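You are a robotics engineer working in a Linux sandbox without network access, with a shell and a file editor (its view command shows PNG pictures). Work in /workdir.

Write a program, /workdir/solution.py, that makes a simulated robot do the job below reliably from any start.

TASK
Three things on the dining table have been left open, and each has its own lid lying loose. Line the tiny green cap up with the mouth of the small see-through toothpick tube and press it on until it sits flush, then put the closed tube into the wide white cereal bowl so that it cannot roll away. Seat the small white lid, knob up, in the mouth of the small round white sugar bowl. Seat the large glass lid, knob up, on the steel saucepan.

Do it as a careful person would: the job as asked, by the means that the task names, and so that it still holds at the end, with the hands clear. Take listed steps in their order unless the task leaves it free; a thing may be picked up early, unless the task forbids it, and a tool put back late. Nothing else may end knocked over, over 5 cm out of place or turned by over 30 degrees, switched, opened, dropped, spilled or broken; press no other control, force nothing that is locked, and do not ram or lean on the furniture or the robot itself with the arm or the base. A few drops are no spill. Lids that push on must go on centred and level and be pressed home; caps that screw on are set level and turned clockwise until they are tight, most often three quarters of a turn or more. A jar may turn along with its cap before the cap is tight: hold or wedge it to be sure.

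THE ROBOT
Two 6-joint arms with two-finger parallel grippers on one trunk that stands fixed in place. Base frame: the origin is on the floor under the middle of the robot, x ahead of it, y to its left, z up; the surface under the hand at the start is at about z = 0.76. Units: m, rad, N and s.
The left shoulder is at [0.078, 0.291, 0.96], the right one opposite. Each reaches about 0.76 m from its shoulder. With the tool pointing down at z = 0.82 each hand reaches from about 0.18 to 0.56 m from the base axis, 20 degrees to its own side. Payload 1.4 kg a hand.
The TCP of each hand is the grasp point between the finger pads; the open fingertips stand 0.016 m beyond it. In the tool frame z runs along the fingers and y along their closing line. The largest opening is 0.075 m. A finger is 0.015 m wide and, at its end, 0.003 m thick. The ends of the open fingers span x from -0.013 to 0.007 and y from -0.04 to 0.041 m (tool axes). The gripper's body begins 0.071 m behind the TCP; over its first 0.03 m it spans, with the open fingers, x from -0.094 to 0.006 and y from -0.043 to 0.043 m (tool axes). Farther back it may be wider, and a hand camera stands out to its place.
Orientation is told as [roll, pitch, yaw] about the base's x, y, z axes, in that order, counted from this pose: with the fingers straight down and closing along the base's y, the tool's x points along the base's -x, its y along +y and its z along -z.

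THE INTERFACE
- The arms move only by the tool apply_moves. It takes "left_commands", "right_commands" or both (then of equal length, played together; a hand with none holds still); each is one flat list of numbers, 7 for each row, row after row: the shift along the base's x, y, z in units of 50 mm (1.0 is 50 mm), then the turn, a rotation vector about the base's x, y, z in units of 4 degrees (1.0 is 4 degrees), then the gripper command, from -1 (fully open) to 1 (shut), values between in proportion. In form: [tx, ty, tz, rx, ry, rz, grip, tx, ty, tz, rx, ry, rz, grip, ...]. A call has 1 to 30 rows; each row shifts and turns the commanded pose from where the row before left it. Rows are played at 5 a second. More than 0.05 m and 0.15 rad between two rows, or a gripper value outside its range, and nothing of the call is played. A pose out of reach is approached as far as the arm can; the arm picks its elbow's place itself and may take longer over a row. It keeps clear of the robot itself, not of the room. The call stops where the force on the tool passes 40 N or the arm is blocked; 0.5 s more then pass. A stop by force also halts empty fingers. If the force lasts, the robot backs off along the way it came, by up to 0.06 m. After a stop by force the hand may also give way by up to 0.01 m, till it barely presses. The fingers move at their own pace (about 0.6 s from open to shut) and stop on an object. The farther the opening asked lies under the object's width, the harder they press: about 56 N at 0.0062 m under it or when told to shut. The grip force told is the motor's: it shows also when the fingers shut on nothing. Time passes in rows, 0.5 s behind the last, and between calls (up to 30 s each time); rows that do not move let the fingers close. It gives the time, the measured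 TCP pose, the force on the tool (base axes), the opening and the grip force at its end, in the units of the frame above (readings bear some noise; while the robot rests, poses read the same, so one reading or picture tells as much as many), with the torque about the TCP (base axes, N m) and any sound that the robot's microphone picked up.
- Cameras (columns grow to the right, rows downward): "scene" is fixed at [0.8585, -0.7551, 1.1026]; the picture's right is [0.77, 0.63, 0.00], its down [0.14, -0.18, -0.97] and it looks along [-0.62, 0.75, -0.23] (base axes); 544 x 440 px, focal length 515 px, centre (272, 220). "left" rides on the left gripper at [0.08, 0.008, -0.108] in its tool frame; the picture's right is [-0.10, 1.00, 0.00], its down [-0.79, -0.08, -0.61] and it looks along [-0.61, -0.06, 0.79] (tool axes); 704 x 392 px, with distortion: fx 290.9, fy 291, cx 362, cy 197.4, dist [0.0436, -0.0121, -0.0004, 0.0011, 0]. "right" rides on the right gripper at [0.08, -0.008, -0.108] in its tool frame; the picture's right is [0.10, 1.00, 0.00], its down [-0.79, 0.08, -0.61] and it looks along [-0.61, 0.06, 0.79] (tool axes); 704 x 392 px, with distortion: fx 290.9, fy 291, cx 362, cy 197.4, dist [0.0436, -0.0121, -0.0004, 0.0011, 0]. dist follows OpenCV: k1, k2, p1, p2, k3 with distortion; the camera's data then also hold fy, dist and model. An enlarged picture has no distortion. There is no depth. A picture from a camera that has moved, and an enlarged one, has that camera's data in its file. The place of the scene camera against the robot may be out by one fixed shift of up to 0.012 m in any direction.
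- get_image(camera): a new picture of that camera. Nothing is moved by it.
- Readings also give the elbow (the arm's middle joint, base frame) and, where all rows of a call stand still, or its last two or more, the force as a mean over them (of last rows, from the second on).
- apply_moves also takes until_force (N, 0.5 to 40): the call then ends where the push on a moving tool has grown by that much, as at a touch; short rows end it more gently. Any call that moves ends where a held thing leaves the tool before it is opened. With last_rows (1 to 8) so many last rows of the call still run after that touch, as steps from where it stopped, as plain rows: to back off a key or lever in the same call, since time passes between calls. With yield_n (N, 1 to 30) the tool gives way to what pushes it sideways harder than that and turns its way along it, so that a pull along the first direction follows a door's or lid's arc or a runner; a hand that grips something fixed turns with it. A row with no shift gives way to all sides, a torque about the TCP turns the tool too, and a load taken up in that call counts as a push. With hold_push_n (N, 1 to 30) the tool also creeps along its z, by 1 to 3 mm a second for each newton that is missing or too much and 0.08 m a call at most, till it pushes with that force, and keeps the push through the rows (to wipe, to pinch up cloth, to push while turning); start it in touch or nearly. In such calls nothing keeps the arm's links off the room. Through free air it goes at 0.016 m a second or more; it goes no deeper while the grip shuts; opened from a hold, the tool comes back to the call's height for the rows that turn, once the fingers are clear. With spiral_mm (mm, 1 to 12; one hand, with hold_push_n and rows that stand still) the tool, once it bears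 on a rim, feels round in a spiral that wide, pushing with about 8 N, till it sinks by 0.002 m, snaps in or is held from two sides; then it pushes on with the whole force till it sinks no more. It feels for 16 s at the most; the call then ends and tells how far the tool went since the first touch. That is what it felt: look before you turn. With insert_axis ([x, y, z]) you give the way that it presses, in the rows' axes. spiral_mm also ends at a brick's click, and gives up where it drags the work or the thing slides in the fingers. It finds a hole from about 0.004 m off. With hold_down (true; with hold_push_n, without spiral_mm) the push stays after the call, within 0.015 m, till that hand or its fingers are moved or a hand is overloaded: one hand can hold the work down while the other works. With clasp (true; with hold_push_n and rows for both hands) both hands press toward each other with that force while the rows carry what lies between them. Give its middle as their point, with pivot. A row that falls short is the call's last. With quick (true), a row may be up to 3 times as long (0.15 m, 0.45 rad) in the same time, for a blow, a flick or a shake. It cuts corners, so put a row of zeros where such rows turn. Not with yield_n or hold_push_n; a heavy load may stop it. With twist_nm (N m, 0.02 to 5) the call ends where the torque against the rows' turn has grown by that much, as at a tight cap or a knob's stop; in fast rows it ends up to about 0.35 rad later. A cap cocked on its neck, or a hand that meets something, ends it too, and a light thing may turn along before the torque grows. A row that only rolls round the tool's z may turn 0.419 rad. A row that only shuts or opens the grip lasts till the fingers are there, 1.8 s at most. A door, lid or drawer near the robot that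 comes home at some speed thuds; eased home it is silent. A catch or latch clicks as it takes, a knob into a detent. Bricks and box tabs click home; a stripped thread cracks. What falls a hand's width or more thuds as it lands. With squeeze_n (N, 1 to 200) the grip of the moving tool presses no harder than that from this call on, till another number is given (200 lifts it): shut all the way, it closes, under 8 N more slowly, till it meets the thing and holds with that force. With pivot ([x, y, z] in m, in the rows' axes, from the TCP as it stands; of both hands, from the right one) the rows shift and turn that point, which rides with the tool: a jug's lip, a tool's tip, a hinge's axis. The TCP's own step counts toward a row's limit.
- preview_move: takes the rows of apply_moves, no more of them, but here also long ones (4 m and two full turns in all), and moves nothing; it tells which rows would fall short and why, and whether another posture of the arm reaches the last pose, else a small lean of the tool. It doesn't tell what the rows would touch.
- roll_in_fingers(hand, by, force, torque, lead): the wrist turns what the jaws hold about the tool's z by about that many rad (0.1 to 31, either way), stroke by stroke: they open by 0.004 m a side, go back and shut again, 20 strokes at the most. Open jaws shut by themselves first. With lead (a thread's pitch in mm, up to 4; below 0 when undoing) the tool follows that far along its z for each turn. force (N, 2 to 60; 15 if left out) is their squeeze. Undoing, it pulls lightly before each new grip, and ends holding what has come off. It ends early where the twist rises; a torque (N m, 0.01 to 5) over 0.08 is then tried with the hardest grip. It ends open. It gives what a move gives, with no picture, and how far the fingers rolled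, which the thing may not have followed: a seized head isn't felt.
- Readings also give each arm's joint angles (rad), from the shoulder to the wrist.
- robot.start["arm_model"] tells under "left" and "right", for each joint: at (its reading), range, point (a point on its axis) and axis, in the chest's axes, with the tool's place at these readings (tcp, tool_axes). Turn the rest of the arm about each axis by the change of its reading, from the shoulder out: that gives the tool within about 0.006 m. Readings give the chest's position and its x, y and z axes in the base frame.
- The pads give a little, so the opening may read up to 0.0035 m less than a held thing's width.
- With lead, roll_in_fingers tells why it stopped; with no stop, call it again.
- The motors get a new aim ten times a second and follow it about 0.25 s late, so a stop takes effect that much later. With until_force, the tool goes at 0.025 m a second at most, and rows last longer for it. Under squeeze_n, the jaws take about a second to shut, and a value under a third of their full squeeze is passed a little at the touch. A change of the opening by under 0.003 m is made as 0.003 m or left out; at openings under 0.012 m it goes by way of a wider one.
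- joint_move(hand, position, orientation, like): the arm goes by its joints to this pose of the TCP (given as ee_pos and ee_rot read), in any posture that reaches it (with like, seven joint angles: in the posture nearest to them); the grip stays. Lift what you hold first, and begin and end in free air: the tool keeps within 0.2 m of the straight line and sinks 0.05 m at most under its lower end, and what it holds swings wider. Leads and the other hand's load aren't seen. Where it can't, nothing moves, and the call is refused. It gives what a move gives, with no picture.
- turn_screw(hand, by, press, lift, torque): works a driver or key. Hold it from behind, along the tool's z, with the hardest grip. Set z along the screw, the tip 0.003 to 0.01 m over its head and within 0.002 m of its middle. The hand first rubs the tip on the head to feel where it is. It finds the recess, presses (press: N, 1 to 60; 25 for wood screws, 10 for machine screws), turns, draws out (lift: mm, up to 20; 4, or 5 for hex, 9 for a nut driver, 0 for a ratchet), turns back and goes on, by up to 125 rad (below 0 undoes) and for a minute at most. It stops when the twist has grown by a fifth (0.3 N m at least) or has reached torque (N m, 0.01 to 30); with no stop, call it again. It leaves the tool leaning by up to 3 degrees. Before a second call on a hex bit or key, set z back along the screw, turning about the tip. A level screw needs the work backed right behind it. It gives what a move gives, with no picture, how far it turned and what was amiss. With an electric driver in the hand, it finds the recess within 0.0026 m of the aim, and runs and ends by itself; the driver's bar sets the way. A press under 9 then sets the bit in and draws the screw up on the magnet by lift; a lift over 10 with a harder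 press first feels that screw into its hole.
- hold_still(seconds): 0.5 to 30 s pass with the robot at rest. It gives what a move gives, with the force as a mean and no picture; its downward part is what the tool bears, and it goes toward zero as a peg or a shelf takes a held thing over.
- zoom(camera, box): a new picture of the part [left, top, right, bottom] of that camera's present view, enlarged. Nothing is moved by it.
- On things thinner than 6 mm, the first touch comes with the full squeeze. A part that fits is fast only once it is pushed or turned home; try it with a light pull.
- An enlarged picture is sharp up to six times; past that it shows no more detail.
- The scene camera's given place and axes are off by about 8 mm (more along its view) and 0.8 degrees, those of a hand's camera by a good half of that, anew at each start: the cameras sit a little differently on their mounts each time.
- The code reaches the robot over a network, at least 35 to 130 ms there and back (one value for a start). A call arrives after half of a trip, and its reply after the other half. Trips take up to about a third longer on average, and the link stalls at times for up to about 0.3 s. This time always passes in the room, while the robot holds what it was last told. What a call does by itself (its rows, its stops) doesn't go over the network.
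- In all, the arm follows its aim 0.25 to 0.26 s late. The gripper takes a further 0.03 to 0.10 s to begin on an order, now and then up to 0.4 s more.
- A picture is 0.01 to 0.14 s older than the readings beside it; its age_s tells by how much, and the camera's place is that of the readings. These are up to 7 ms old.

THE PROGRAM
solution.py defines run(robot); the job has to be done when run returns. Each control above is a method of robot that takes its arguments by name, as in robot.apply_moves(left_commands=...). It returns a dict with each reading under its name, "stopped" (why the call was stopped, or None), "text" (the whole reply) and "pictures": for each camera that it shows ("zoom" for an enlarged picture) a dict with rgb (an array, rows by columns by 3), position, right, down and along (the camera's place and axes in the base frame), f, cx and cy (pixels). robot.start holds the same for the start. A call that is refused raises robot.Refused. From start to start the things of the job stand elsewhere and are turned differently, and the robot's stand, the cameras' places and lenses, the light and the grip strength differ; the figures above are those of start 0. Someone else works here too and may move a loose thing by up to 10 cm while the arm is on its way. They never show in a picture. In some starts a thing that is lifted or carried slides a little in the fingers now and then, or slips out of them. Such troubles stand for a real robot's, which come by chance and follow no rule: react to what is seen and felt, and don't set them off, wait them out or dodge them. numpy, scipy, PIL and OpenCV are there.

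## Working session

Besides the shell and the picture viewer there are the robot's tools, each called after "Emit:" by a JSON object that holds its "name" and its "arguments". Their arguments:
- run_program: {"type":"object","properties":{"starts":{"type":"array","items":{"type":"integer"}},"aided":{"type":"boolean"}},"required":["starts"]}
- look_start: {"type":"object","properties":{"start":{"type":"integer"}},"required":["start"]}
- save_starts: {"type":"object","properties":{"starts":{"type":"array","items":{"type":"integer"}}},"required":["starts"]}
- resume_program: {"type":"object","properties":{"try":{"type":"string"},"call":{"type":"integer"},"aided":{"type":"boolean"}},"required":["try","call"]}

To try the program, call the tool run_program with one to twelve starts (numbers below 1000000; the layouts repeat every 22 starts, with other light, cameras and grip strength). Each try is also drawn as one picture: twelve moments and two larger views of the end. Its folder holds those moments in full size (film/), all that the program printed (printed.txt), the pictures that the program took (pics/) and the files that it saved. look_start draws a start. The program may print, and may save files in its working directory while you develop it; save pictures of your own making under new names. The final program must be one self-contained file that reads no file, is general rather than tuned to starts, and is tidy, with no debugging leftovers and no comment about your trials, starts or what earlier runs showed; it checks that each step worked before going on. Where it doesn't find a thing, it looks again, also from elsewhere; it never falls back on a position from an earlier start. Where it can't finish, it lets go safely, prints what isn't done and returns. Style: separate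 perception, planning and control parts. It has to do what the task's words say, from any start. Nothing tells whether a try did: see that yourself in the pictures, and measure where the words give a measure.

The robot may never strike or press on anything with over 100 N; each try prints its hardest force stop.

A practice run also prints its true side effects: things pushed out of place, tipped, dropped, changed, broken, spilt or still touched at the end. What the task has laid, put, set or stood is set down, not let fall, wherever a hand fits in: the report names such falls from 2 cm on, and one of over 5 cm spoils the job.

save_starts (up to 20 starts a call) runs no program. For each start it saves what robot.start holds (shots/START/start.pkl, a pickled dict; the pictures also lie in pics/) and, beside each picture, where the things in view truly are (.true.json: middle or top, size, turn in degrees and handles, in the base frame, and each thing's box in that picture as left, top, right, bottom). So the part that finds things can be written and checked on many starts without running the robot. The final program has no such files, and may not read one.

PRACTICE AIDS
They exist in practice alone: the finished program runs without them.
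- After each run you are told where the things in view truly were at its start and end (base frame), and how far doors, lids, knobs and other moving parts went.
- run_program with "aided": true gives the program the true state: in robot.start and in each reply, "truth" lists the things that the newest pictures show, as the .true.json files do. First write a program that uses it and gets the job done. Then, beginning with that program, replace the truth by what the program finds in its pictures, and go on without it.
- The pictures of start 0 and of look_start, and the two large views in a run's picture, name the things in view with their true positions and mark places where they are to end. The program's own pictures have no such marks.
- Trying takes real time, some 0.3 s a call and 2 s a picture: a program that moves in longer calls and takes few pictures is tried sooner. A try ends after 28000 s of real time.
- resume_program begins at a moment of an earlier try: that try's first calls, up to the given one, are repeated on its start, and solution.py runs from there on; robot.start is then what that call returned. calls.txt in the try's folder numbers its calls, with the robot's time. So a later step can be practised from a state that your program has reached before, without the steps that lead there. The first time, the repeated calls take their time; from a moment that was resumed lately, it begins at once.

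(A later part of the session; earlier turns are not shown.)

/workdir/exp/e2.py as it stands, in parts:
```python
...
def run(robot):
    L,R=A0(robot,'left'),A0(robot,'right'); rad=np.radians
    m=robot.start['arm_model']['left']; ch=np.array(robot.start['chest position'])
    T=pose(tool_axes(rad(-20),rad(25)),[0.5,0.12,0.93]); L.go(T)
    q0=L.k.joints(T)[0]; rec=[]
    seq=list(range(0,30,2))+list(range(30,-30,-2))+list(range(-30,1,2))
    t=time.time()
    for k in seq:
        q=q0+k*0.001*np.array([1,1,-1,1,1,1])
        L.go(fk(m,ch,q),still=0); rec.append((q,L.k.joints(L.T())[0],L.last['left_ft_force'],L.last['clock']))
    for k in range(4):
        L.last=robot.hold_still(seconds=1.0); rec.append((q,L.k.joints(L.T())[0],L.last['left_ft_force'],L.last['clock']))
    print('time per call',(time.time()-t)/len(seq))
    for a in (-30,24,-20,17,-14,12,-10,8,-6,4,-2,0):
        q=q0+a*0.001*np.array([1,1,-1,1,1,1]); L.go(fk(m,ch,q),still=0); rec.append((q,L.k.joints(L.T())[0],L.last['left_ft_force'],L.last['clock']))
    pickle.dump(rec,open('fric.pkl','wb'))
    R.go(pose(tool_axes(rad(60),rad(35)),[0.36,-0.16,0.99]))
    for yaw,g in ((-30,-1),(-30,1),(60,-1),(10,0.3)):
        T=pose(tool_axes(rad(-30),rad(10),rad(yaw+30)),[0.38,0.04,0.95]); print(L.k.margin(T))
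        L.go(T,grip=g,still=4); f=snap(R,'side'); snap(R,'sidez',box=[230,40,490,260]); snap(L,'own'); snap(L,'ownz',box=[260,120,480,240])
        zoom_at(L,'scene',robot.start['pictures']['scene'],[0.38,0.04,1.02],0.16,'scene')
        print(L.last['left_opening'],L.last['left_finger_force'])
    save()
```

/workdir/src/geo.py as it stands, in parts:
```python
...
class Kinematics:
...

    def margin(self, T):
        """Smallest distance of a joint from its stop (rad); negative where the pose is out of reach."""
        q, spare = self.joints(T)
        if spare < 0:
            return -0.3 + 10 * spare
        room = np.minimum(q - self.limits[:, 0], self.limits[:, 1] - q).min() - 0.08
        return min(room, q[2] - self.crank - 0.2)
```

View /workdir/v/a.png

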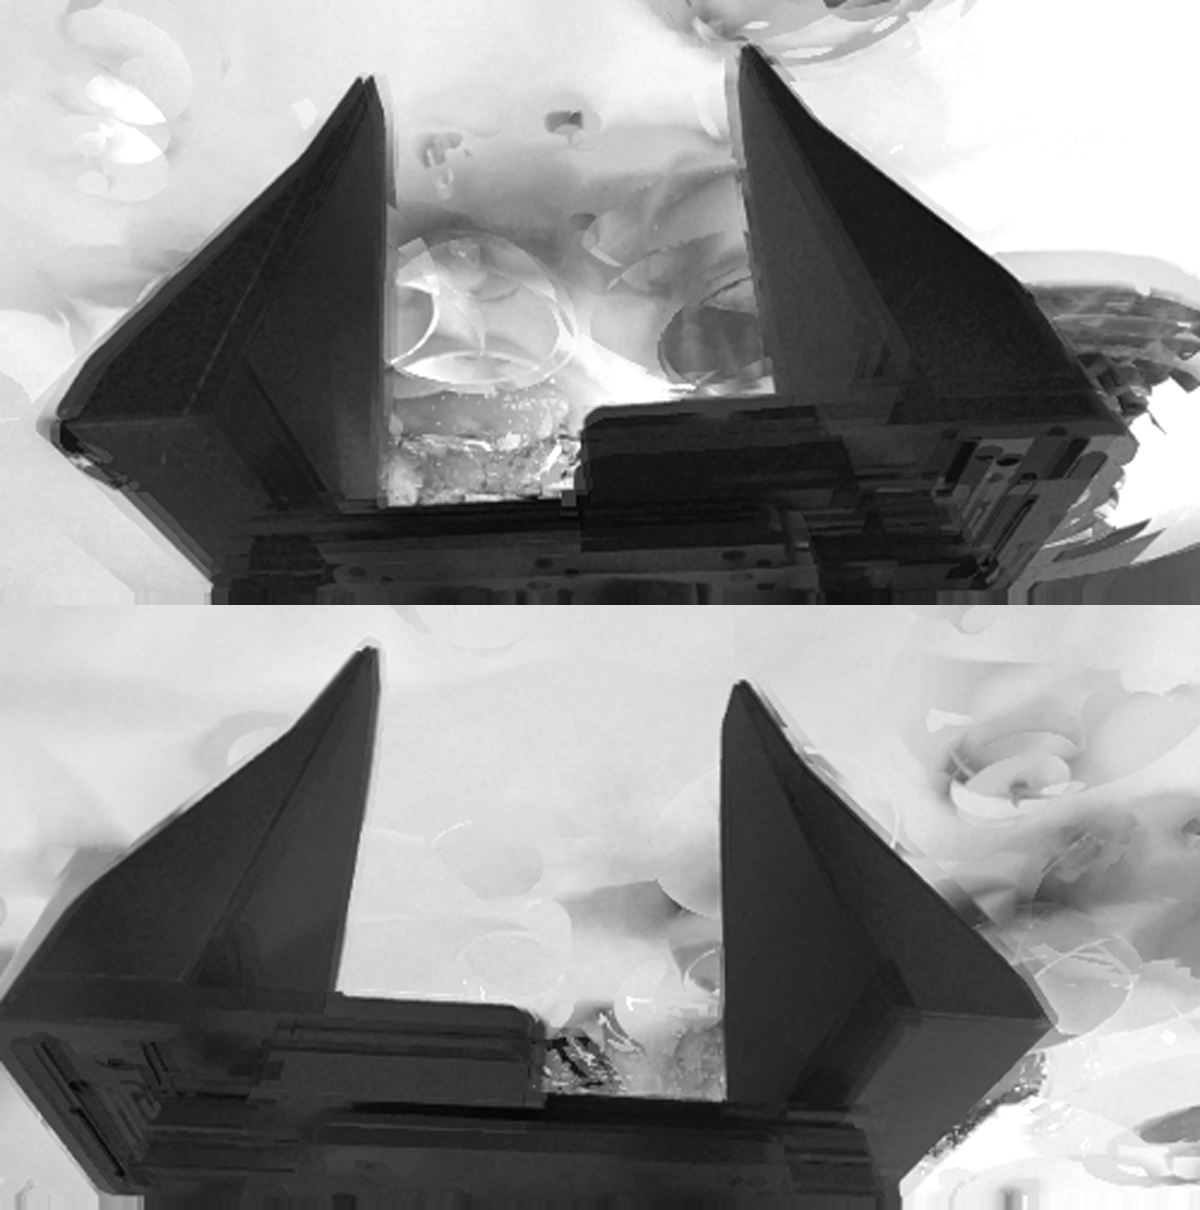

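```bash
cd /workdir; cat > src/a_geo.py <<'E'
"""Cap the toothpick tube and lay it in the cereal bowl, then lid the sugar bowl and the saucepan.

Parts: geometry, models, perception, planning, control, and the job itself.
"""
import itertools
from collections import namedtuple

import cv2
import numpy as np
from scipy.spatial import ConvexHull
from scipy.spatial.transform import Rotation

# ---------------------------------------------------------------------------------------------------------------------
# Geometry
# ---------------------------------------------------------------------------------------------------------------------

MM = 0.001
DEG = np.pi / 180
UP = np.array([0.0, 0.0, 1.0])
TOOL_DOWN = np.diag([-1.0, 1.0, -1.0])


def unit(v):
    v = np.asarray(v, float)
    return v / np.maximum(np.linalg.norm(v, axis=-1, keepdims=True), 1e-12)


def angle_between(a, b):
    return np.arccos(np.clip(unit(a) @ unit(b), -1, 1))


def heading_of(v):
    return np.arctan2(v[1], v[0])


def level_direction(heading):
    return np.array([np.cos(heading), np.sin(heading), 0.0])


def rotation(vector):
    return cv2.Rodrigues(np.array(vector, float))[0]


def rotvec(matrix):
    return Rotation.from_matrix(matrix).as_rotvec()


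def turn_onto(a, b):
    """The shortest rotation that takes direction a to direction b."""
    return rotation(unit(np.cross(a, b)) * angle_between(a, b))


def pose(R, p):
    T = np.eye(4)
    T[:3, :3], T[:3, 3] = R, p
    return T


def inverse(T):
    return pose(T[:3, :3].T, -T[:3, :3].T @ T[:3, 3])


def apply(T, points):
    return np.asarray(points, float) @ T[:3, :3].T + T[:3, 3]


def shifted(T, shift):
    return pose(T[:3, :3], T[:3, 3] + shift)


def turned(T, R, about):
    return pose(R, about - R @ about) @ T


def twist_pose(twist):
    return pose(rotation(twist[3:]), twist[:3])


def pose_twist(T):
    return np.r_[T[:3, 3], rotvec(T[:3, :3])]


def difference(goal, T):
    """Shift and rotation vector, in base axes, that lead from T to goal."""
    return np.r_[goal[:3, 3] - T[:3, 3], rotvec(goal[:3, :3] @ T[:3, :3].T)]


def advanced(T, step):
    return pose(rotation(step[3:]) @ T[:3, :3], T[:3, 3] + step[:3])


def adjoint(T):
    """Maps a twist in the frame T to the same twist in the outer frame."""
    A = np.zeros((6, 6))
    A[:3, :3] = A[3:, 3:] = T[:3, :3]
    A[:3, 3:] = np.cross(T[:3, 3], T[:3, :3].T).T
    return A


def along_axis(position, axis=UP):
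    """A pose at `position` whose z runs along `axis`."""
    z = unit(axis)
    x = unit(np.cross([0, 1, 0] if abs(z[1]) < 0.9 else [1, 0, 0], z))
    return pose(np.column_stack([x, np.cross(z, x), z]), position)


def tool_axes(heading, tilt, spin=0.0):
    """A tool that leans by `tilt` from straight down toward `heading`, turned by `spin` about its fingers."""
    return rotation([0, 0, heading]) @ rotation([0, -tilt, 0]) @ rotation([0, 0, spin]) @ TOOL_DOWN


E
cat > src/b_models.py <<'E'
# ---------------------------------------------------------------------------------------------------------------------
# Models of the things and of the robot
# ---------------------------------------------------------------------------------------------------------------------

TABLE = 0.76
LINE = "line"


class Shape:
    """A solid of revolution about z, from its half section (r, z in mm, counter-clockwise from the foot's middle).
    Corners marked LINE show from every side; the others show only in the outline."""

    GRID = 0.5 * MM

    def __init__(self, section):
        self.rz = np.array([corner[:2] for corner in section], float) * MM
        self.lines = np.array([len(corner) > 2 for corner in section])
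        self.radius, self.height = self.rz.max(axis=0)
        self.size = np.hypot(self.radius, self.height / 2)
        self.middle = np.array([0, 0, self.height / 2])
        self.step = np.diff(self.rz, axis=0)
        self.normal = unit(self.step[:, ::-1] * [1, -1])
        self.border = 0.04
        cells = np.ceil(np.array([self.height + 2 * self.border, self.radius + self.border]) / self.GRID).astype(int)
        free = np.ones(cells, np.uint8)
        cv2.fillPoly(free, [np.round((self.rz + [0, self.border]) / self.GRID * 16).astype(np.int32)], 0, shift=4)
        self.gaps = cv2.distanceTransform(free, cv2.DIST_L2, 5) * self.GRID

    def gap(self, points):
        """Distance of points (in the shape's frame) from the solid: 0 inside, and at most about `border`."""
        column = np.hypot(points[..., 0], points[..., 1]) / self.GRID + 0.5
        row = (points[..., 2] + self.border) / self.GRID + 0.5
        rows, columns = self.gaps.shape
        return self.gaps[np.clip(row, 0, rows - 1).astype(int), np.minimum(column, columns - 1).astype(int)]

    def hides(self, points, eye, margin=0.0):
        """Which points have the solid between them and the eye (all in the shape's frame)."""
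        rays = unit(eye - points)
        nearest = ((self.middle - points) * rays).sum(1)
        reach = np.clip(nearest[:, None] + np.linspace(-self.size, self.size, 90), MM, None)
        return (self.gap(points[:, None] + reach[..., None] * rays[:, None]) <= margin).any(axis=1)

    def surface(self, spacing=0.012):
        """Points spread over the solid's corners."""
        rings = [(r, z, np.linspace(0, 2 * np.pi, int(2 * np.pi * r / spacing) + 1, endpoint=False)) for r, z in self.rz]
        return np.vstack([np.column_stack([r * np.cos(a), r * np.sin(a), np.full(len(a), z)]) for r, z, a in rings])

    def contour(self, eye, count):
        """Points and tangents of the lines seen from `eye`, about `count` to the widest ring (in the shape's frame)."""
        spacing = 2 * np.pi * self.radius / count
        level = ((self.normal * self.rz[:-1]).sum(1) - self.normal[:, 1] * eye[2]) / (np.hypot(eye[0], eye[1]) + 1e-9)
        parts = []
        for i in range(1, len(self.rz) - 1):
            n = max(8, int(2 * np.pi * self.rz[i, 0] / spacing))
            theta = (np.arange(n) + 0.5) * 2 * np.pi / n
            before, after = (self.normal[k, 0] * np.cos(theta) > level[k] for k in (i - 1, i))
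            convex = self.step[i - 1, 0] * self.step[i, 1] > self.step[i - 1, 1] * self.step[i, 0]
            theta = theta[before | after if self.lines[i] else (before != after) & convex]
            parts.append(np.column_stack([np.full(len(theta), i), theta, np.zeros(len(theta))]))
        for i in np.nonzero(np.abs(level) < np.abs(self.normal[:, 0]))[0]:
            n = int(round(np.linalg.norm(self.step[i]) / spacing))
            for theta in np.arccos(level[i] / self.normal[i, 0]) * np.array([1, -1]):
                parts.append(np.column_stack([i + (np.arange(n) + 0.5) / max(n, 1), np.full(n, theta), np.ones(n)]))
        place, theta, flank = np.vstack(parts).T
        i, flank, theta = place.astype(int), flank[:, None] > 0, theta + heading_of(eye)
        out = np.column_stack([np.cos(theta), np.sin(theta), np.zeros(len(theta))])

        def spatial(rz):
            return rz[:, :1] * out + rz[:, 1:] * UP

        points = spatial(self.rz[i] + (place - i)[:, None] * self.step[i])
        tangents = np.where(flank, unit(spatial(self.step[i])), np.cross(UP, out))
        outward = spatial(np.where(flank, self.normal[i], unit(self.normal[i] + self.normal[i - 1])))
        seen = ~self.hides(points + 3 * self.GRID * outward, eye)
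        return points[seen], tangents[seen]


SHAPES = {
    "glass lid": Shape([(0, 0), (79.3, 0), (79.5, 8.7), (89.7, 8.7), (90, 10.3), (89.5, 12, LINE), (81.8, 14.7, LINE),
                        (61, 23.1), (35.4, 30), (11.9, 32.8, LINE), (9.3, 43.5), (16.7, 45.4), (20, 49.4), (20.5, 53.4),
                        (18.6, 57.3), (10, 58.1), (0, 58)]),
    "saucepan": Shape([(0, 0), (79, 0), (84.2, 3.7), (84.6, 12.4), (84.4, 84.3), (88.8, 88.1), (89, 89.5),
                       (88.7, 90.2, LINE), (83.4, 85.3, LINE), (82.5, 8.2), (76, 4), (0, 4)]),
    "cereal bowl": Shape([(0, 0), (33.5, 0), (33.8, 6.2), (45.2, 13.5), (57.5, 25), (67.5, 40.8), (73, 56.8),
                          (74.4, 66.2), (73.7, 68.1), (72.6, 68.2), (71.5, 67), (69.6, 57), (63.7, 42), (53.7, 27.2),
                          (41.8, 16.2), (25, 8), (0, 7.3)]),
    "sugar bowl": Shape([(0, 0), (28.7, 0), (29.9, 2.9), (31, 6.5), (37.8, 15), (43, 24.8), (44.5, 33.6), (42.4, 44.3),
                         (38.1, 56.5), (37.7, 59), (39, 61.5), (38.6, 63.8), (37.1, 65), (35.5, 64.6), (34.5, 62.4),
                         (34.8, 57.2), (40.9, 34.2), (27.9, 10.1), (0, 8.1)]),
    "sugar lid": Shape([(0, 0), (33, 0), (33.2, 7.1), (38.6, 7.1), (39, 8.7), (38.1, 10.1), (29.9, 14.1), (19.9, 17.9),
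                        (7.9, 20.6), (5.2, 23.3), (5.3, 26.1), (8.9, 27.8), (9.8, 30.9), (8.6, 34.2), (5.4, 35.9),
                        (0, 36.1)]),
    "cap": Shape([(0, 0), (11.1, 0, LINE), (11.1, 17.2), (10.5, 17.8, LINE), (0, 17.8)]),
    "tube": Shape([(0, 0), (10.3, 0, LINE), (10.4, 15.2), (10.65, 15.3, LINE), (10.65, 32, LINE), (10.4, 32.1),
                   (10.4, 34.7), (8.5, 34.7), (8.5, 50, LINE), (0, 50)]),
}


class Gripper:
    """The hand's parts as convex hulls in the tool frame."""

    # Levels of a finger: z, its near and far edge in x, and its thickness (mm).
    FINGER = [(16, 5.5, -2, 3), (0, 6, -11, 5), (-20, 6, -23, 11), (-38, 6, -39, 19), (-54, 6, -64, 24),
              (-71, 6, -94, 24)]
    BLOCKS = [((-94, 6), (-45, 45), (-101, -71)), ((-78, -10), (-36, 36), (-205, -101)),
              ((-10, 98), (-24, 24), (-126, -94))]
    TIP = np.array([5.4, 1.8, 16.0]) * MM

    @classmethod
    def fingers(cls, opening):
        return [np.array([[x * MM, side * (opening / 2 + y * MM), z * MM]
                          for z, near, far, thickness in levels for x in (near, far) for y in (0, thickness)])
                for side in (1, -1) for levels in zip(cls.FINGER, cls.FINGER[1:])]

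    @classmethod
    def hulls(cls, opening):
        return cls.fingers(opening) + [np.array(list(itertools.product(*block))) * MM for block in cls.BLOCKS]

    @classmethod
    def surface(cls, opening):
        """Points along the edges of all parts."""
        points = np.vstack([a + np.linspace(0, 1, 5)[:, None] * (b - a)
                            for hull in cls.hulls(opening) for a, b in itertools.combinations(hull, 2)])
        return points[np.unique(np.round(points / 0.005), axis=0, return_index=True)[1]]


class Kinematics:
    """One arm's joints, with the link sizes read from the robot's own arm model."""

    MOVING = [0, 1, 3, 4, 5, 6]

    def __init__(self, model, chest):
        self.points = np.array(model["point"])[self.MOVING] + chest
        self.axes = unit(np.array(model["axis"])[self.MOVING])
        self.home = np.array(model["at"])[self.MOVING]
        self.limits = np.array(model["range"])[self.MOVING]
        base, shoulder, elbow, pitch, swing, _ = self.points
        self.base, self.height = base[:2], shoulder[2]
        self.offset = np.linalg.norm(shoulder[:2] - self.base)
        self.signs = np.sign(self.axes[[0, 5], 2] * [1, -np.array(model["tool_axes"])[2, 2]])
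        self.upper, self.fore = np.linalg.norm(elbow - shoulder), np.linalg.norm(pitch - elbow)
        self.crank = self.home[2] - angle_between(elbow - shoulder, pitch - elbow)
        wrist = swing + self.axes[4] * ((pitch - swing) @ self.axes[4])
        self.link = np.linalg.norm(wrist - pitch)
        self.wrist = np.array(model["tool_axes"]) @ (wrist - model["tcp"] - chest)

    def chain(self, q):
        """The hand's motion from the model's posture to the joint angles q, and each joint's twist there."""
        motion, twists = np.eye(4), []
        for point, axis, angle in zip(self.points, self.axes, q - self.home):
            point, axis = apply(motion, point), motion[:3, :3] @ axis
            twists.append(np.r_[np.cross(point, axis), axis])
            motion = turned(motion, rotation(axis * angle), point)
        return motion, np.array(twists).T

    def joints(self, T):
        """Joint angles for tool poses (one or a stack), and how much farther the arm could stretch (m)."""
        x, y, z, position = (T[..., :3, k] for k in range(4))
        wrist = position + T[..., :3, :3] @ self.wrist
        radial = wrist[..., :2] - self.base
        out = unit(radial)
        pitch = np.arctan2((z[..., :2] * out).sum(-1), z[..., 2]) % (2 * np.pi)
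        swing = np.arcsin(np.clip(z[..., 1] * out[..., 0] - z[..., 0] * out[..., 1], -1, 1))
        normal = np.concatenate([-np.cos(pitch)[..., None] * out, np.sin(pitch)[..., None]], axis=-1)
        roll = np.arctan2((y * normal).sum(-1), -(x * normal).sum(-1))
        r = np.linalg.norm(radial, axis=-1) - self.offset - self.link * np.sin(pitch)
        h = wrist[..., 2] - self.height - self.link * np.cos(pitch)
        span = np.hypot(r, h)
        bend = np.arccos(np.clip((span ** 2 - self.upper ** 2 - self.fore ** 2) / (2 * self.upper * self.fore), -1, 1))
        shoulder = np.arctan2(r, h) - np.arctan2(self.fore * np.sin(bend), self.upper + self.fore * np.cos(bend))
        elbow = bend + self.crank
        q = [np.arctan2(out[..., 1], out[..., 0]) * self.signs[0], shoulder, elbow, pitch - shoulder - elbow,
             np.pi / 2 - swing * self.signs[0], -roll * self.signs[1]]
        return np.stack(q, axis=-1), self.upper + self.fore - span

    def margin(self, T):
        """How far (rad) the nearest joint is from its stop or the elbow from full stretch; negative out of reach."""
        q, spare = self.joints(T)
        room = np.minimum(q - self.limits[:, 0], self.limits[:, 1] - q).min(axis=-1) - 0.08
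        return np.minimum(room, q[..., 2] - self.crank - 0.2) + 10 * np.minimum(spare, 0)


E
cat > src/c_vision.py <<'E'
# ---------------------------------------------------------------------------------------------------------------------
# Perception: pictures and contour fits
# ---------------------------------------------------------------------------------------------------------------------

Fit = namedtuple("Fit", "pose information pull quality coverage")


def camera_pose(picture):
    u, _, vt = np.linalg.svd(np.column_stack([picture["right"], picture["down"], picture["along"]]))
    return pose(u @ vt, picture["position"])


def convex_hides(hull, points, eye, margin):
    """Which points have the convex hull, grown by `margin`, between them and the eye."""
    planes = ConvexHull(hull).equations
    start = points @ planes[:, :3].T + planes[:, 3] - margin
    rate = (eye - points) @ planes[:, :3].T
    crossing = -start / np.where(np.abs(rate) < 1e-12, 1e-12, rate)
    enters = np.where(rate < 0, crossing, 0).max(axis=1)
    leaves = np.where(rate >= 0, crossing, 1).min(axis=1)
    return np.maximum(enters, 0) < np.minimum(leaves, 1)


class View:
    """One picture, freed of distortion, with its camera's pose and whatever may stand in the way."""

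    def __init__(self, picture):
        rgb = np.ascontiguousarray(picture["rgb"], np.uint8)
        self.f = np.array([picture["f"], picture.get("fy", picture["f"])], float)
        self.centre = np.array([picture["cx"], picture["cy"]], float) - 0.5
        self.valid = np.ones(rgb.shape[:2], np.uint8)
        if picture.get("dist") is not None:
            K = np.array([[self.f[0], 0, self.centre[0]], [0, self.f[1], self.centre[1]], [0, 0, 1]])
            maps = cv2.initUndistortRectifyMap(K, np.array(picture["dist"], float), None, K, rgb.shape[1::-1], cv2.CV_32FC1)
            rgb = cv2.remap(rgb, *maps, cv2.INTER_CUBIC, borderMode=cv2.BORDER_REPLICATE)
            self.valid = cv2.remap(self.valid, *maps, cv2.INTER_NEAREST)
        self.valid = cv2.erode(self.valid, np.ones((5, 5)), borderValue=0)
        self.free = self.valid.copy()
        self.pose = camera_pose(picture)
        self.lab = cv2.GaussianBlur(cv2.cvtColor(rgb.astype(np.float32) / 255, cv2.COLOR_RGB2Lab), (0, 0), 0.7)
        self.gx, self.gy = (cv2.Sobel(self.lab, -1, *order, scale=0.25) for order in ((1, 0), (0, 1)))
        self.faint = np.clip(2.2 * np.median(np.linalg.norm(self.gx, axis=2)), 1.5, 4.0)
        self.hulls, self.solids, self.fields = [], [], {}

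    @property
    def eye(self):
        return self.pose[:3, 3]

    def depth(self, points):
        return (np.asarray(points) - self.eye) @ self.pose[:3, 2]

    def project(self, points):
        local = (np.asarray(points, float) - self.eye) @ self.pose[:3, :3]
        return np.clip(local[..., :2] / np.maximum(local[..., 2:], 1e-4) * self.f + self.centre, -9000, 9000)

    def rays(self, pixels):
        xy = (np.asarray(pixels, float) - self.centre) / self.f
        return unit(np.concatenate([xy, np.ones_like(xy[..., :1])], axis=-1) @ self.pose[:3, :3].T)

    def on_level(self, pixels, z):
        rays = self.rays(pixels)
        return self.eye + rays * (z - self.eye[2]) / np.minimum(rays[..., 2:], -1e-3)

    def sample(self, image, pixels, method=cv2.INTER_LINEAR):
        flat = pixels.astype(np.float32).reshape(len(pixels), -1, 2)
        return cv2.remap(image, flat, None, method).reshape(pixels.shape[:-1] + image.shape[2:])

    def shows(self, pixels):
        """Which pixels lie in the picture and off the camera's own hand."""
        return self.sample(self.free, pixels, cv2.INTER_NEAREST) > 0

    def mask(self, hulls, grow):
        """Leaves out the pixels that show these hulls."""
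        covered = np.zeros_like(self.valid)
        for hull in hulls:
            cv2.fillConvexPoly(covered, cv2.convexHull(np.round(self.project(hull)).astype(np.int32)), 1)
        self.free = self.valid & (cv2.distanceTransform(1 - covered, cv2.DIST_L2, 3) > grow)

    def hidden(self, points):
        hidden = ~self.shows(self.project(points))
        for hull in self.hulls:
            hidden |= convex_hides(hull, points, self.eye, 1.5 * MM)
        for shape, T in self.solids:
            hidden |= shape.hides(apply(inverse(T), points), apply(inverse(T), self.eye))
        return hidden

    def contour(self, shape, T, count=None):
        across = shape.radius * self.f[0] / max(self.depth(apply(T, shape.middle)), 0.03)
        points, tangents = shape.contour(apply(inverse(T), self.eye), count or int(np.clip(1.5 * across, 20, 140)))
        return apply(T, points), tangents @ T[:3, :3].T

    def normals(self, points, tangents):
        return unit(self.project(points + 1e-4 * tangents) - self.project(points))[:, ::-1] * [1, -1]

    def edge_field(self, blur):
        """Edge directions as doubled-angle vectors, blurred: lines add up and texture cancels."""
        if blur not in self.fields:
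            xx, yy, xy = ((a * b).sum(2) for a, b in ((self.gx, self.gx), (self.gy, self.gy), (self.gx, self.gy)))
            weight = self.free / (xx + yy + (2 * self.faint) ** 2)
            field = np.dstack([(xx - yy) * weight, 2 * xy * weight]).astype(np.float32)
            field -= cv2.GaussianBlur(field, (0, 0), 4 * blur) * 0.5
            self.fields[blur] = cv2.GaussianBlur(field, (0, 0), blur)
        return self.fields[blur]

    def edge_offsets(self, pixels, normals, spread):
        """How far (px) along each normal the best edge lies, and how clear it is (0 to 1)."""
        steps = np.arange(-int(2.5 * spread) - 2, int(2.5 * spread) + 3)
        line = pixels[:, None] + steps[None, :, None] * normals[:, None]
        tangents = normals[:, ::-1] * [1, -1]
        gx, gy = (sum(self.sample(g, line + side * tangents[:, None]) for side in (-1.5, 0, 1.5)) / 3
                  for g in (self.gx, self.gy))
        slope = np.linalg.norm(gx * normals[:, None, :1] + gy * normals[:, None, 1:], axis=2)
        aligned = slope ** 2 / ((gx ** 2 + gy ** 2).sum(2) + 1e-6) * self.shows(line)
        before, peak, after = slope[:, :-2], slope[:, 1:-1], slope[:, 2:]
        offset = steps[1:-1] + np.clip(0.5 * (after - before) / np.maximum(2 * peak - before - after, 1e-6), -0.5, 0.5)
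        clear = ((peak > before) & (peak >= after)) * aligned[:, 1:-1] ** 3 * peak ** 2 / (peak ** 2 + self.faint ** 2)
        best = np.argmax(clear * (peak + 1) ** 0.2 * np.exp(-0.5 * (offset / spread) ** 2), axis=1)
        rows = np.arange(len(pixels))
        return offset[rows, best], clear[rows, best]


def fit_contour(view, shape, start, prior, covariance, spread):
    """Draws the shape's contour from `start` onto the picture's edges, held by the prior pose and its covariance."""
    T, stiffness = start, np.linalg.inv(covariance)
    finest = np.clip(view.f[0] / 900, 1.0, 1.6)
    for spread in list(np.geomspace(max(spread, 2 * finest), 1.3 * finest, 6)) + [1.3 * finest]:
        points, tangents = view.contour(shape, T)
        seen = ~view.hidden(points) if len(points) else np.zeros(0, bool)
        if seen.sum() < 12:
            return None
        points, normals = points[seen], view.normals(points[seen], tangents[seen])
        pixels = view.project(points)
        offset, clear = view.edge_offsets(pixels, normals, spread)
        gain = np.stack([((view.project(points + 1e-5 * e) - pixels) * normals).sum(1) for e in T[:3, :3].T], 1) / 1e-5
        J = np.hstack([gain, np.cross(apply(inverse(T), points), gain)])
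        home, step = pose_twist(inverse(T) @ prior), np.zeros(6)
        for _ in range(3):
            weight = clear / (1 + ((offset - J @ step) / (0.6 * spread)) ** 2) ** 2
            weight *= min(1.0, 40 / len(points)) / (0.5 * spread) ** 2
            information = (J.T * weight) @ J
            step = np.linalg.solve(information + stiffness, (J.T * weight) @ offset + stiffness @ home)
        T = T @ twist_pose(step)
    residual = offset - J @ step
    quality = np.mean(clear * np.exp(-0.5 * (residual / (1.2 * finest)) ** 2))
    return Fit(T, information, (J.T * weight) @ residual, quality, seen.mean())


def search_contour(view, shape, orientations, region, place, scales, keep):
    """The likeliest poses of the shape with its middle in the pixel region (left, top, right, bottom), each with the
    precision it was sought to. `place` turns pixels into the points where the middle would be."""
    tile, found = 48 * max(1.0, view.f[0] / 400), []
    columns, rows = (np.linspace(a, b, int((b - a) / tile) + 2) for a, b in (region[::2], region[1::2]))
    for (left, right), (top, bottom) in itertools.product(zip(columns, columns[1:]), zip(rows, rows[1:])):
        centre = place(np.array([left + right, top + bottom]) / 2)
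        if not 0.05 < view.depth(centre) < 1.0:
            continue
        across = shape.size * view.f[0] / view.depth(centre)
        blur = min((1.5, 2.5, 4.0, 6.0), key=lambda b: abs(b - 0.04 * across))
        grid = np.stack(np.meshgrid(np.arange(left, right, 1.3 * blur), np.arange(top, bottom, 1.3 * blur)), -1).reshape(-1, 2)
        middles = view.eye + np.vstack([(place(grid) - view.eye) * scale for scale in scales])
        for R in orientations:
            points, tangents = view.contour(shape, pose(R, centre - R @ shape.middle), 36)
            if not len(points):
                continue
            x, y = view.normals(points, tangents).T
            pixels = view.project(points - centre + middles[:, None])
            field = view.sample(view.edge_field(blur), pixels)
            seen = np.maximum(view.shows(pixels).sum(1), 0.6 * len(points))
            score = (field[..., 0] * (x * x - y * y) + field[..., 1] * 2 * x * y).sum(1) / seen * blur ** 0.7
            best = score.argmax()
            found.append((score[best], pose(R, middles[best] - R @ shape.middle), blur))
    chosen = []
    for _, T, blur in sorted(found, key=lambda entry: -entry[0]):
        if len(chosen) < keep and all(np.linalg.norm(apply(T, shape.middle) - apply(other, shape.middle)) > 0.3 * shape.size
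                                      or angle_between(T[:3, 2], other[:3, 2]) > 12 * DEG for other, _ in chosen):
            chosen.append((T, blur))
    return chosen


def colour_spots(view, contrast, least, area):
    """Table points of the blobs, strongest first, that exceed their surroundings by `least` in the `contrast` picture
    and cover about `area` square metres."""
    background = cv2.medianBlur(np.clip(contrast * 2 + 128, 0, 255).astype(np.uint8), 61) / 2.0 - 64
    excess = cv2.GaussianBlur(contrast - background, (0, 0), 1.2) * view.free
    spots = []
    for level in least * np.array([1.0, 1.5, 2.2]):
        count, labels, stats, centroids = cv2.connectedComponentsWithStats((excess > level).astype(np.uint8))
        for k in range(1, count):
            point = view.on_level(centroids[k], TABLE + 0.011)
            covered = stats[k, cv2.CC_STAT_AREA] * view.depth(point) ** 3 / np.linalg.norm(point - view.eye) / view.f[0] ** 2
            if 0.2 * area < covered < 3.5 * area and all(np.linalg.norm(point - p) > 0.025 for _, p in spots):
                spots.append((excess[labels == k].mean() * min(1.0, covered / area) ** 0.5, point))
    return [point for _, point in sorted(spots, key=lambda spot: -spot[0])]


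def finger_tip(lightness, guess):
    """The pixel of the dark finger's end near `guess`, or None where the background is too dark to tell."""
    left, top = np.round(guess - [34, 36]).astype(int)
    patch = cv2.resize(lightness[top:top + 80, left:left + 68], None, fx=4, fy=4, interpolation=cv2.INTER_CUBIC)
    finger = np.percentile(patch[-40:], 15)
    level = (np.median(patch[:100]) + finger) / 2
    for _ in range(2):
        labels = cv2.connectedComponents((patch < level).astype(np.uint8))[1]
        foot = labels[-1][labels[-1] > 0]
        if not len(foot):
            return None
        rows, columns = np.nonzero(labels == np.bincount(foot).argmax())
        end, across = rows.min(), columns[rows < rows.min() + 8]
        if end < 20 or np.ptp(across) > 32:
            return None
        behind = np.median(patch[end - 18:end - 8, across.min():across.max() + 1])
        if behind < finger + 15:
            return None
        level = (behind + finger) / 2
    return np.array([left + (across.mean() + 0.5) / 4 - 0.5, top + end / 4 - 0.5])


E
cat > src/d_world.py <<'E'
# ---------------------------------------------------------------------------------------------------------------------
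# Perception: one Kalman filter for where the hands, their cameras and the things truly are
# ---------------------------------------------------------------------------------------------------------------------

def variances(shift, turn):
    return np.diag(np.r_[np.broadcast_to(shift, 3), np.broadcast_to(turn, 3)] ** 2)


class Hand:
    """A hand's readings and what is known of their errors: joint offsets, passing play, and the camera's mount."""

    def __init__(self, side, start, index):
        self.side = side
        self.kinematics = Kinematics(start["arm_model"][side], np.array(start["chest position"]))
        self.offsets, self.play = np.zeros(6), np.zeros(6)
        self.offset_index, self.play_index, self.mount_index = (slice(index + k, index + k + 6) for k in (0, 6, 12))
        self.read(start)
        self.given_mount = inverse(self.reading) @ camera_pose(start["pictures"][side])
        self.mount = self.given_mount.copy()

    def read(self, reply):
        turn = Rotation.from_euler("xyz", reply[self.side + "_ee_rot"]).as_matrix()
        self.reading = pose(turn @ TOOL_DOWN, reply[self.side + "_ee_pos"])
        self.opening = reply[self.side + "_opening"]

    def true_pose(self, reading):
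        q = self.kinematics.joints(reading)[0]
        return advanced(self.kinematics.chain(q + self.offsets)[0] @ inverse(self.kinematics.chain(q)[0]) @ reading, self.play)

    def reading_for(self, goal):
        reading = goal
        for _ in range(3):
            reading = advanced(reading, difference(goal, self.true_pose(reading)))
        return reading

    @property
    def pose(self):
        return self.true_pose(self.reading)

    @property
    def camera(self):
        return self.pose @ self.mount

    def margin(self, poses):
        """Joint margins (rad) at true tool poses, one or a stack, with the offsets allowed for."""
        return self.kinematics.margin(poses, self.offsets)


class Thing:
    """A thing of the job: its pose in the base frame, or in the tool frame while a hand holds it."""

    def __init__(self, name, index):
        self.name, self.shape, self.index = name, SHAPES[name], slice(index, index + 6)
        self.holder, self.local = None, None

    @property
    def known(self):
        return self.local is not None

    @property
    def pose(self):
        return self.holder.pose @ self.local if self.holder else self.local

    @property
    def middle(self):
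        return apply(self.pose, self.shape.middle)

    @property
    def axis(self):
        return self.pose[:3, 2]


class World:
    PLAY = variances(1.5 * MM, 0.25 * DEG)

    def __init__(self, start):
        self.hands = {side: Hand(side, start, 18 * k) for k, side in enumerate(("left", "right"))}
        self.things = {name: Thing(name, 36 + 6 * k) for k, name in enumerate(SHAPES)}
        self.P = np.eye(36 + 6 * len(self.things))
        for hand in self.hands.values():
            self._reset(hand.offset_index, np.diag(np.array([0.7, 1.4, 1.4, 2.8, 0.9, 2.2]) * DEG) ** 2)
            self._reset(hand.play_index, self.PLAY)
            self._reset(hand.mount_index, variances(3.5 * MM, 0.4 * DEG))

    def _reset(self, index, covariance):
        self.P[index, :] = self.P[:, index] = 0
        self.P[index, index] = covariance

    def note_readings(self, reply):
        """Takes new readings; the farther a hand has moved, the less is known of its play."""
        for hand in self.hands.values():
            before = hand.reading
            hand.read(reply)
            step = difference(hand.reading, before)
            way = np.linalg.norm(step[:3]) + 0.15 * np.linalg.norm(step[3:])
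            if way > 0.6 * MM:
                kept = 0.93 * np.exp(-way / 0.15)
                hand.play *= kept
                self.P[hand.play_index, :] *= kept
                self.P[:, hand.play_index] *= kept
                self.P[hand.play_index, hand.play_index] += (1 - kept ** 2) * self.PLAY
                self.P[hand.offset_index, hand.offset_index] += np.eye(6) * (0.12 * DEG) ** 2 * way

    def spread(self, thing, T, shift, turn, axes=np.eye(3)):
        """The covariance, in the thing's own frame, of errors about its middle that are given along `axes`."""
        A = adjoint(inverse(T) @ pose(axes, apply(T, thing.shape.middle)))
        return A @ variances(shift, turn) @ A.T

    def place(self, thing, T, shift, turn, holder=None):
        """Puts a thing at the base pose T, with these standard errors along the base's axes (the tool's, if held)."""
        thing.holder, thing.local = holder, inverse(holder.pose) @ T if holder else T
        self._reset(thing.index, self.spread(thing, T, shift, turn, holder.pose[:3, :3] if holder else np.eye(3)))

    def loosen(self, thing, shift, turn):
        axes = thing.holder.pose[:3, :3] if thing.holder else np.eye(3)
        self.P[thing.index, thing.index] += self.spread(thing, thing.pose, shift, turn, axes)

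    def forget(self, thing):
        thing.holder = thing.local = None

    def _hand_jacobian(self, hand):
        J = np.zeros((6, len(self.P)))
        J[:, hand.offset_index] = hand.kinematics.chain(hand.kinematics.joints(hand.reading)[0] + hand.offsets)[1]
        J[:, hand.play_index] = adjoint(pose(np.eye(3), hand.pose[:3, 3]))
        return J

    def _jacobian(self, hand, thing):
        """How the state moves the thing, in its own frame, against the hand's camera."""
        J = -self._hand_jacobian(hand)
        J[:, hand.mount_index] = -adjoint(hand.camera)
        if thing.holder:
            J += self._hand_jacobian(thing.holder)
        J = adjoint(inverse(thing.pose)) @ J
        J[:, thing.index] = np.eye(6)
        return J

    def uncertainty(self, hand, thing):
        """Covariance of the thing's pose as the hand's camera sees it."""
        J = self._jacobian(hand, thing)
        return J @ self.P @ J.T + variances(0.3 * MM, 0.2 * DEG)

    def _correct(self, change):
        for hand in self.hands.values():
            hand.offsets += change[hand.offset_index]
            hand.play += change[hand.play_index]
            hand.mount = hand.mount @ twist_pose(change[hand.mount_index])
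        for thing in self.things.values():
            if thing.known:
                thing.local = thing.local @ twist_pose(change[thing.index])

    def observe(self, hand, thing, view, fit):
        """Takes in a contour fit, allowing for the errors of the thing's model."""
        seen = inverse(view.pose) @ fit.pose
        distance = view.depth(apply(fit.pose, thing.shape.middle))
        floor = self.spread(thing, fit.pose, [0.2 * MM, 0.2 * MM, 0.006 * distance], 0.4 * DEG, view.pose[:3, :3])
        temper = np.linalg.inv(np.eye(6) + fit.information @ floor)
        information, pull = temper @ fit.information, temper @ fit.pull
        total = np.zeros(len(self.P))
        for _ in range(3):
            J = self._jacobian(hand, thing)
            target = inverse(thing.pose) @ hand.camera @ seen
            error = np.r_[target[:3, 3], rotvec(turn_onto(UP, target[:3, 2]))]
            gain = self.P @ J.T @ np.linalg.inv(np.eye(6) + information @ J @ self.P @ J.T)
            change = gain @ (information @ (error + J @ total) + pull) - total
            self._correct(change)
            total += change
        self.P -= gain @ information @ J @ self.P
        self.P = (self.P + self.P.T) / 2

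    def observe_tips(self, hand, view, pixels):
        """Takes in where the ends of the open fingers show, which ties the camera to the tool."""
        tips = np.array([(Gripper.TIP + [0, hand.opening / 2, 0]) * [1, side, 1] for side in (-1, 1)])

        def projected(twist):
            local = apply(inverse(hand.mount @ twist_pose(twist)), tips)
            return (local[:, :2] / local[:, 2:] * view.f + view.centre).ravel()

        total = np.zeros(len(self.P))
        for _ in range(3):
            J = np.zeros((4, len(self.P)))
            J[:, hand.mount_index] = np.array([projected(1e-5 * e) - projected(np.zeros(6)) for e in np.eye(6)]).T / 1e-5
            gain = self.P @ J.T @ np.linalg.inv(J @ self.P @ J.T + 0.4 ** 2 * np.eye(4))
            change = gain @ (np.ravel(pixels) - projected(np.zeros(6)) + J @ total) - total
            self._correct(change)
            total += change
        self.P -= gain @ J @ self.P


E
python3 - <<'E'
s=open('/workdir/src/b_models.py').read()
s=s.replace('''    def margin(self, T):
        """How far (rad) the nearest joint is from its stop or the elbow from full stretch; negative out of reach."""
        q, spare = self.joints(T)
''','''    def margin(self, T, offsets):
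        """How far (rad) the nearest joint is from its stop or the elbow from full stretch; negative out of reach."""
        q, spare = self.joints(T)
        q = q - offsets
''')
open('/workdir/src/b_models.py','w').write(s)
E
```

```text
(no output)
```

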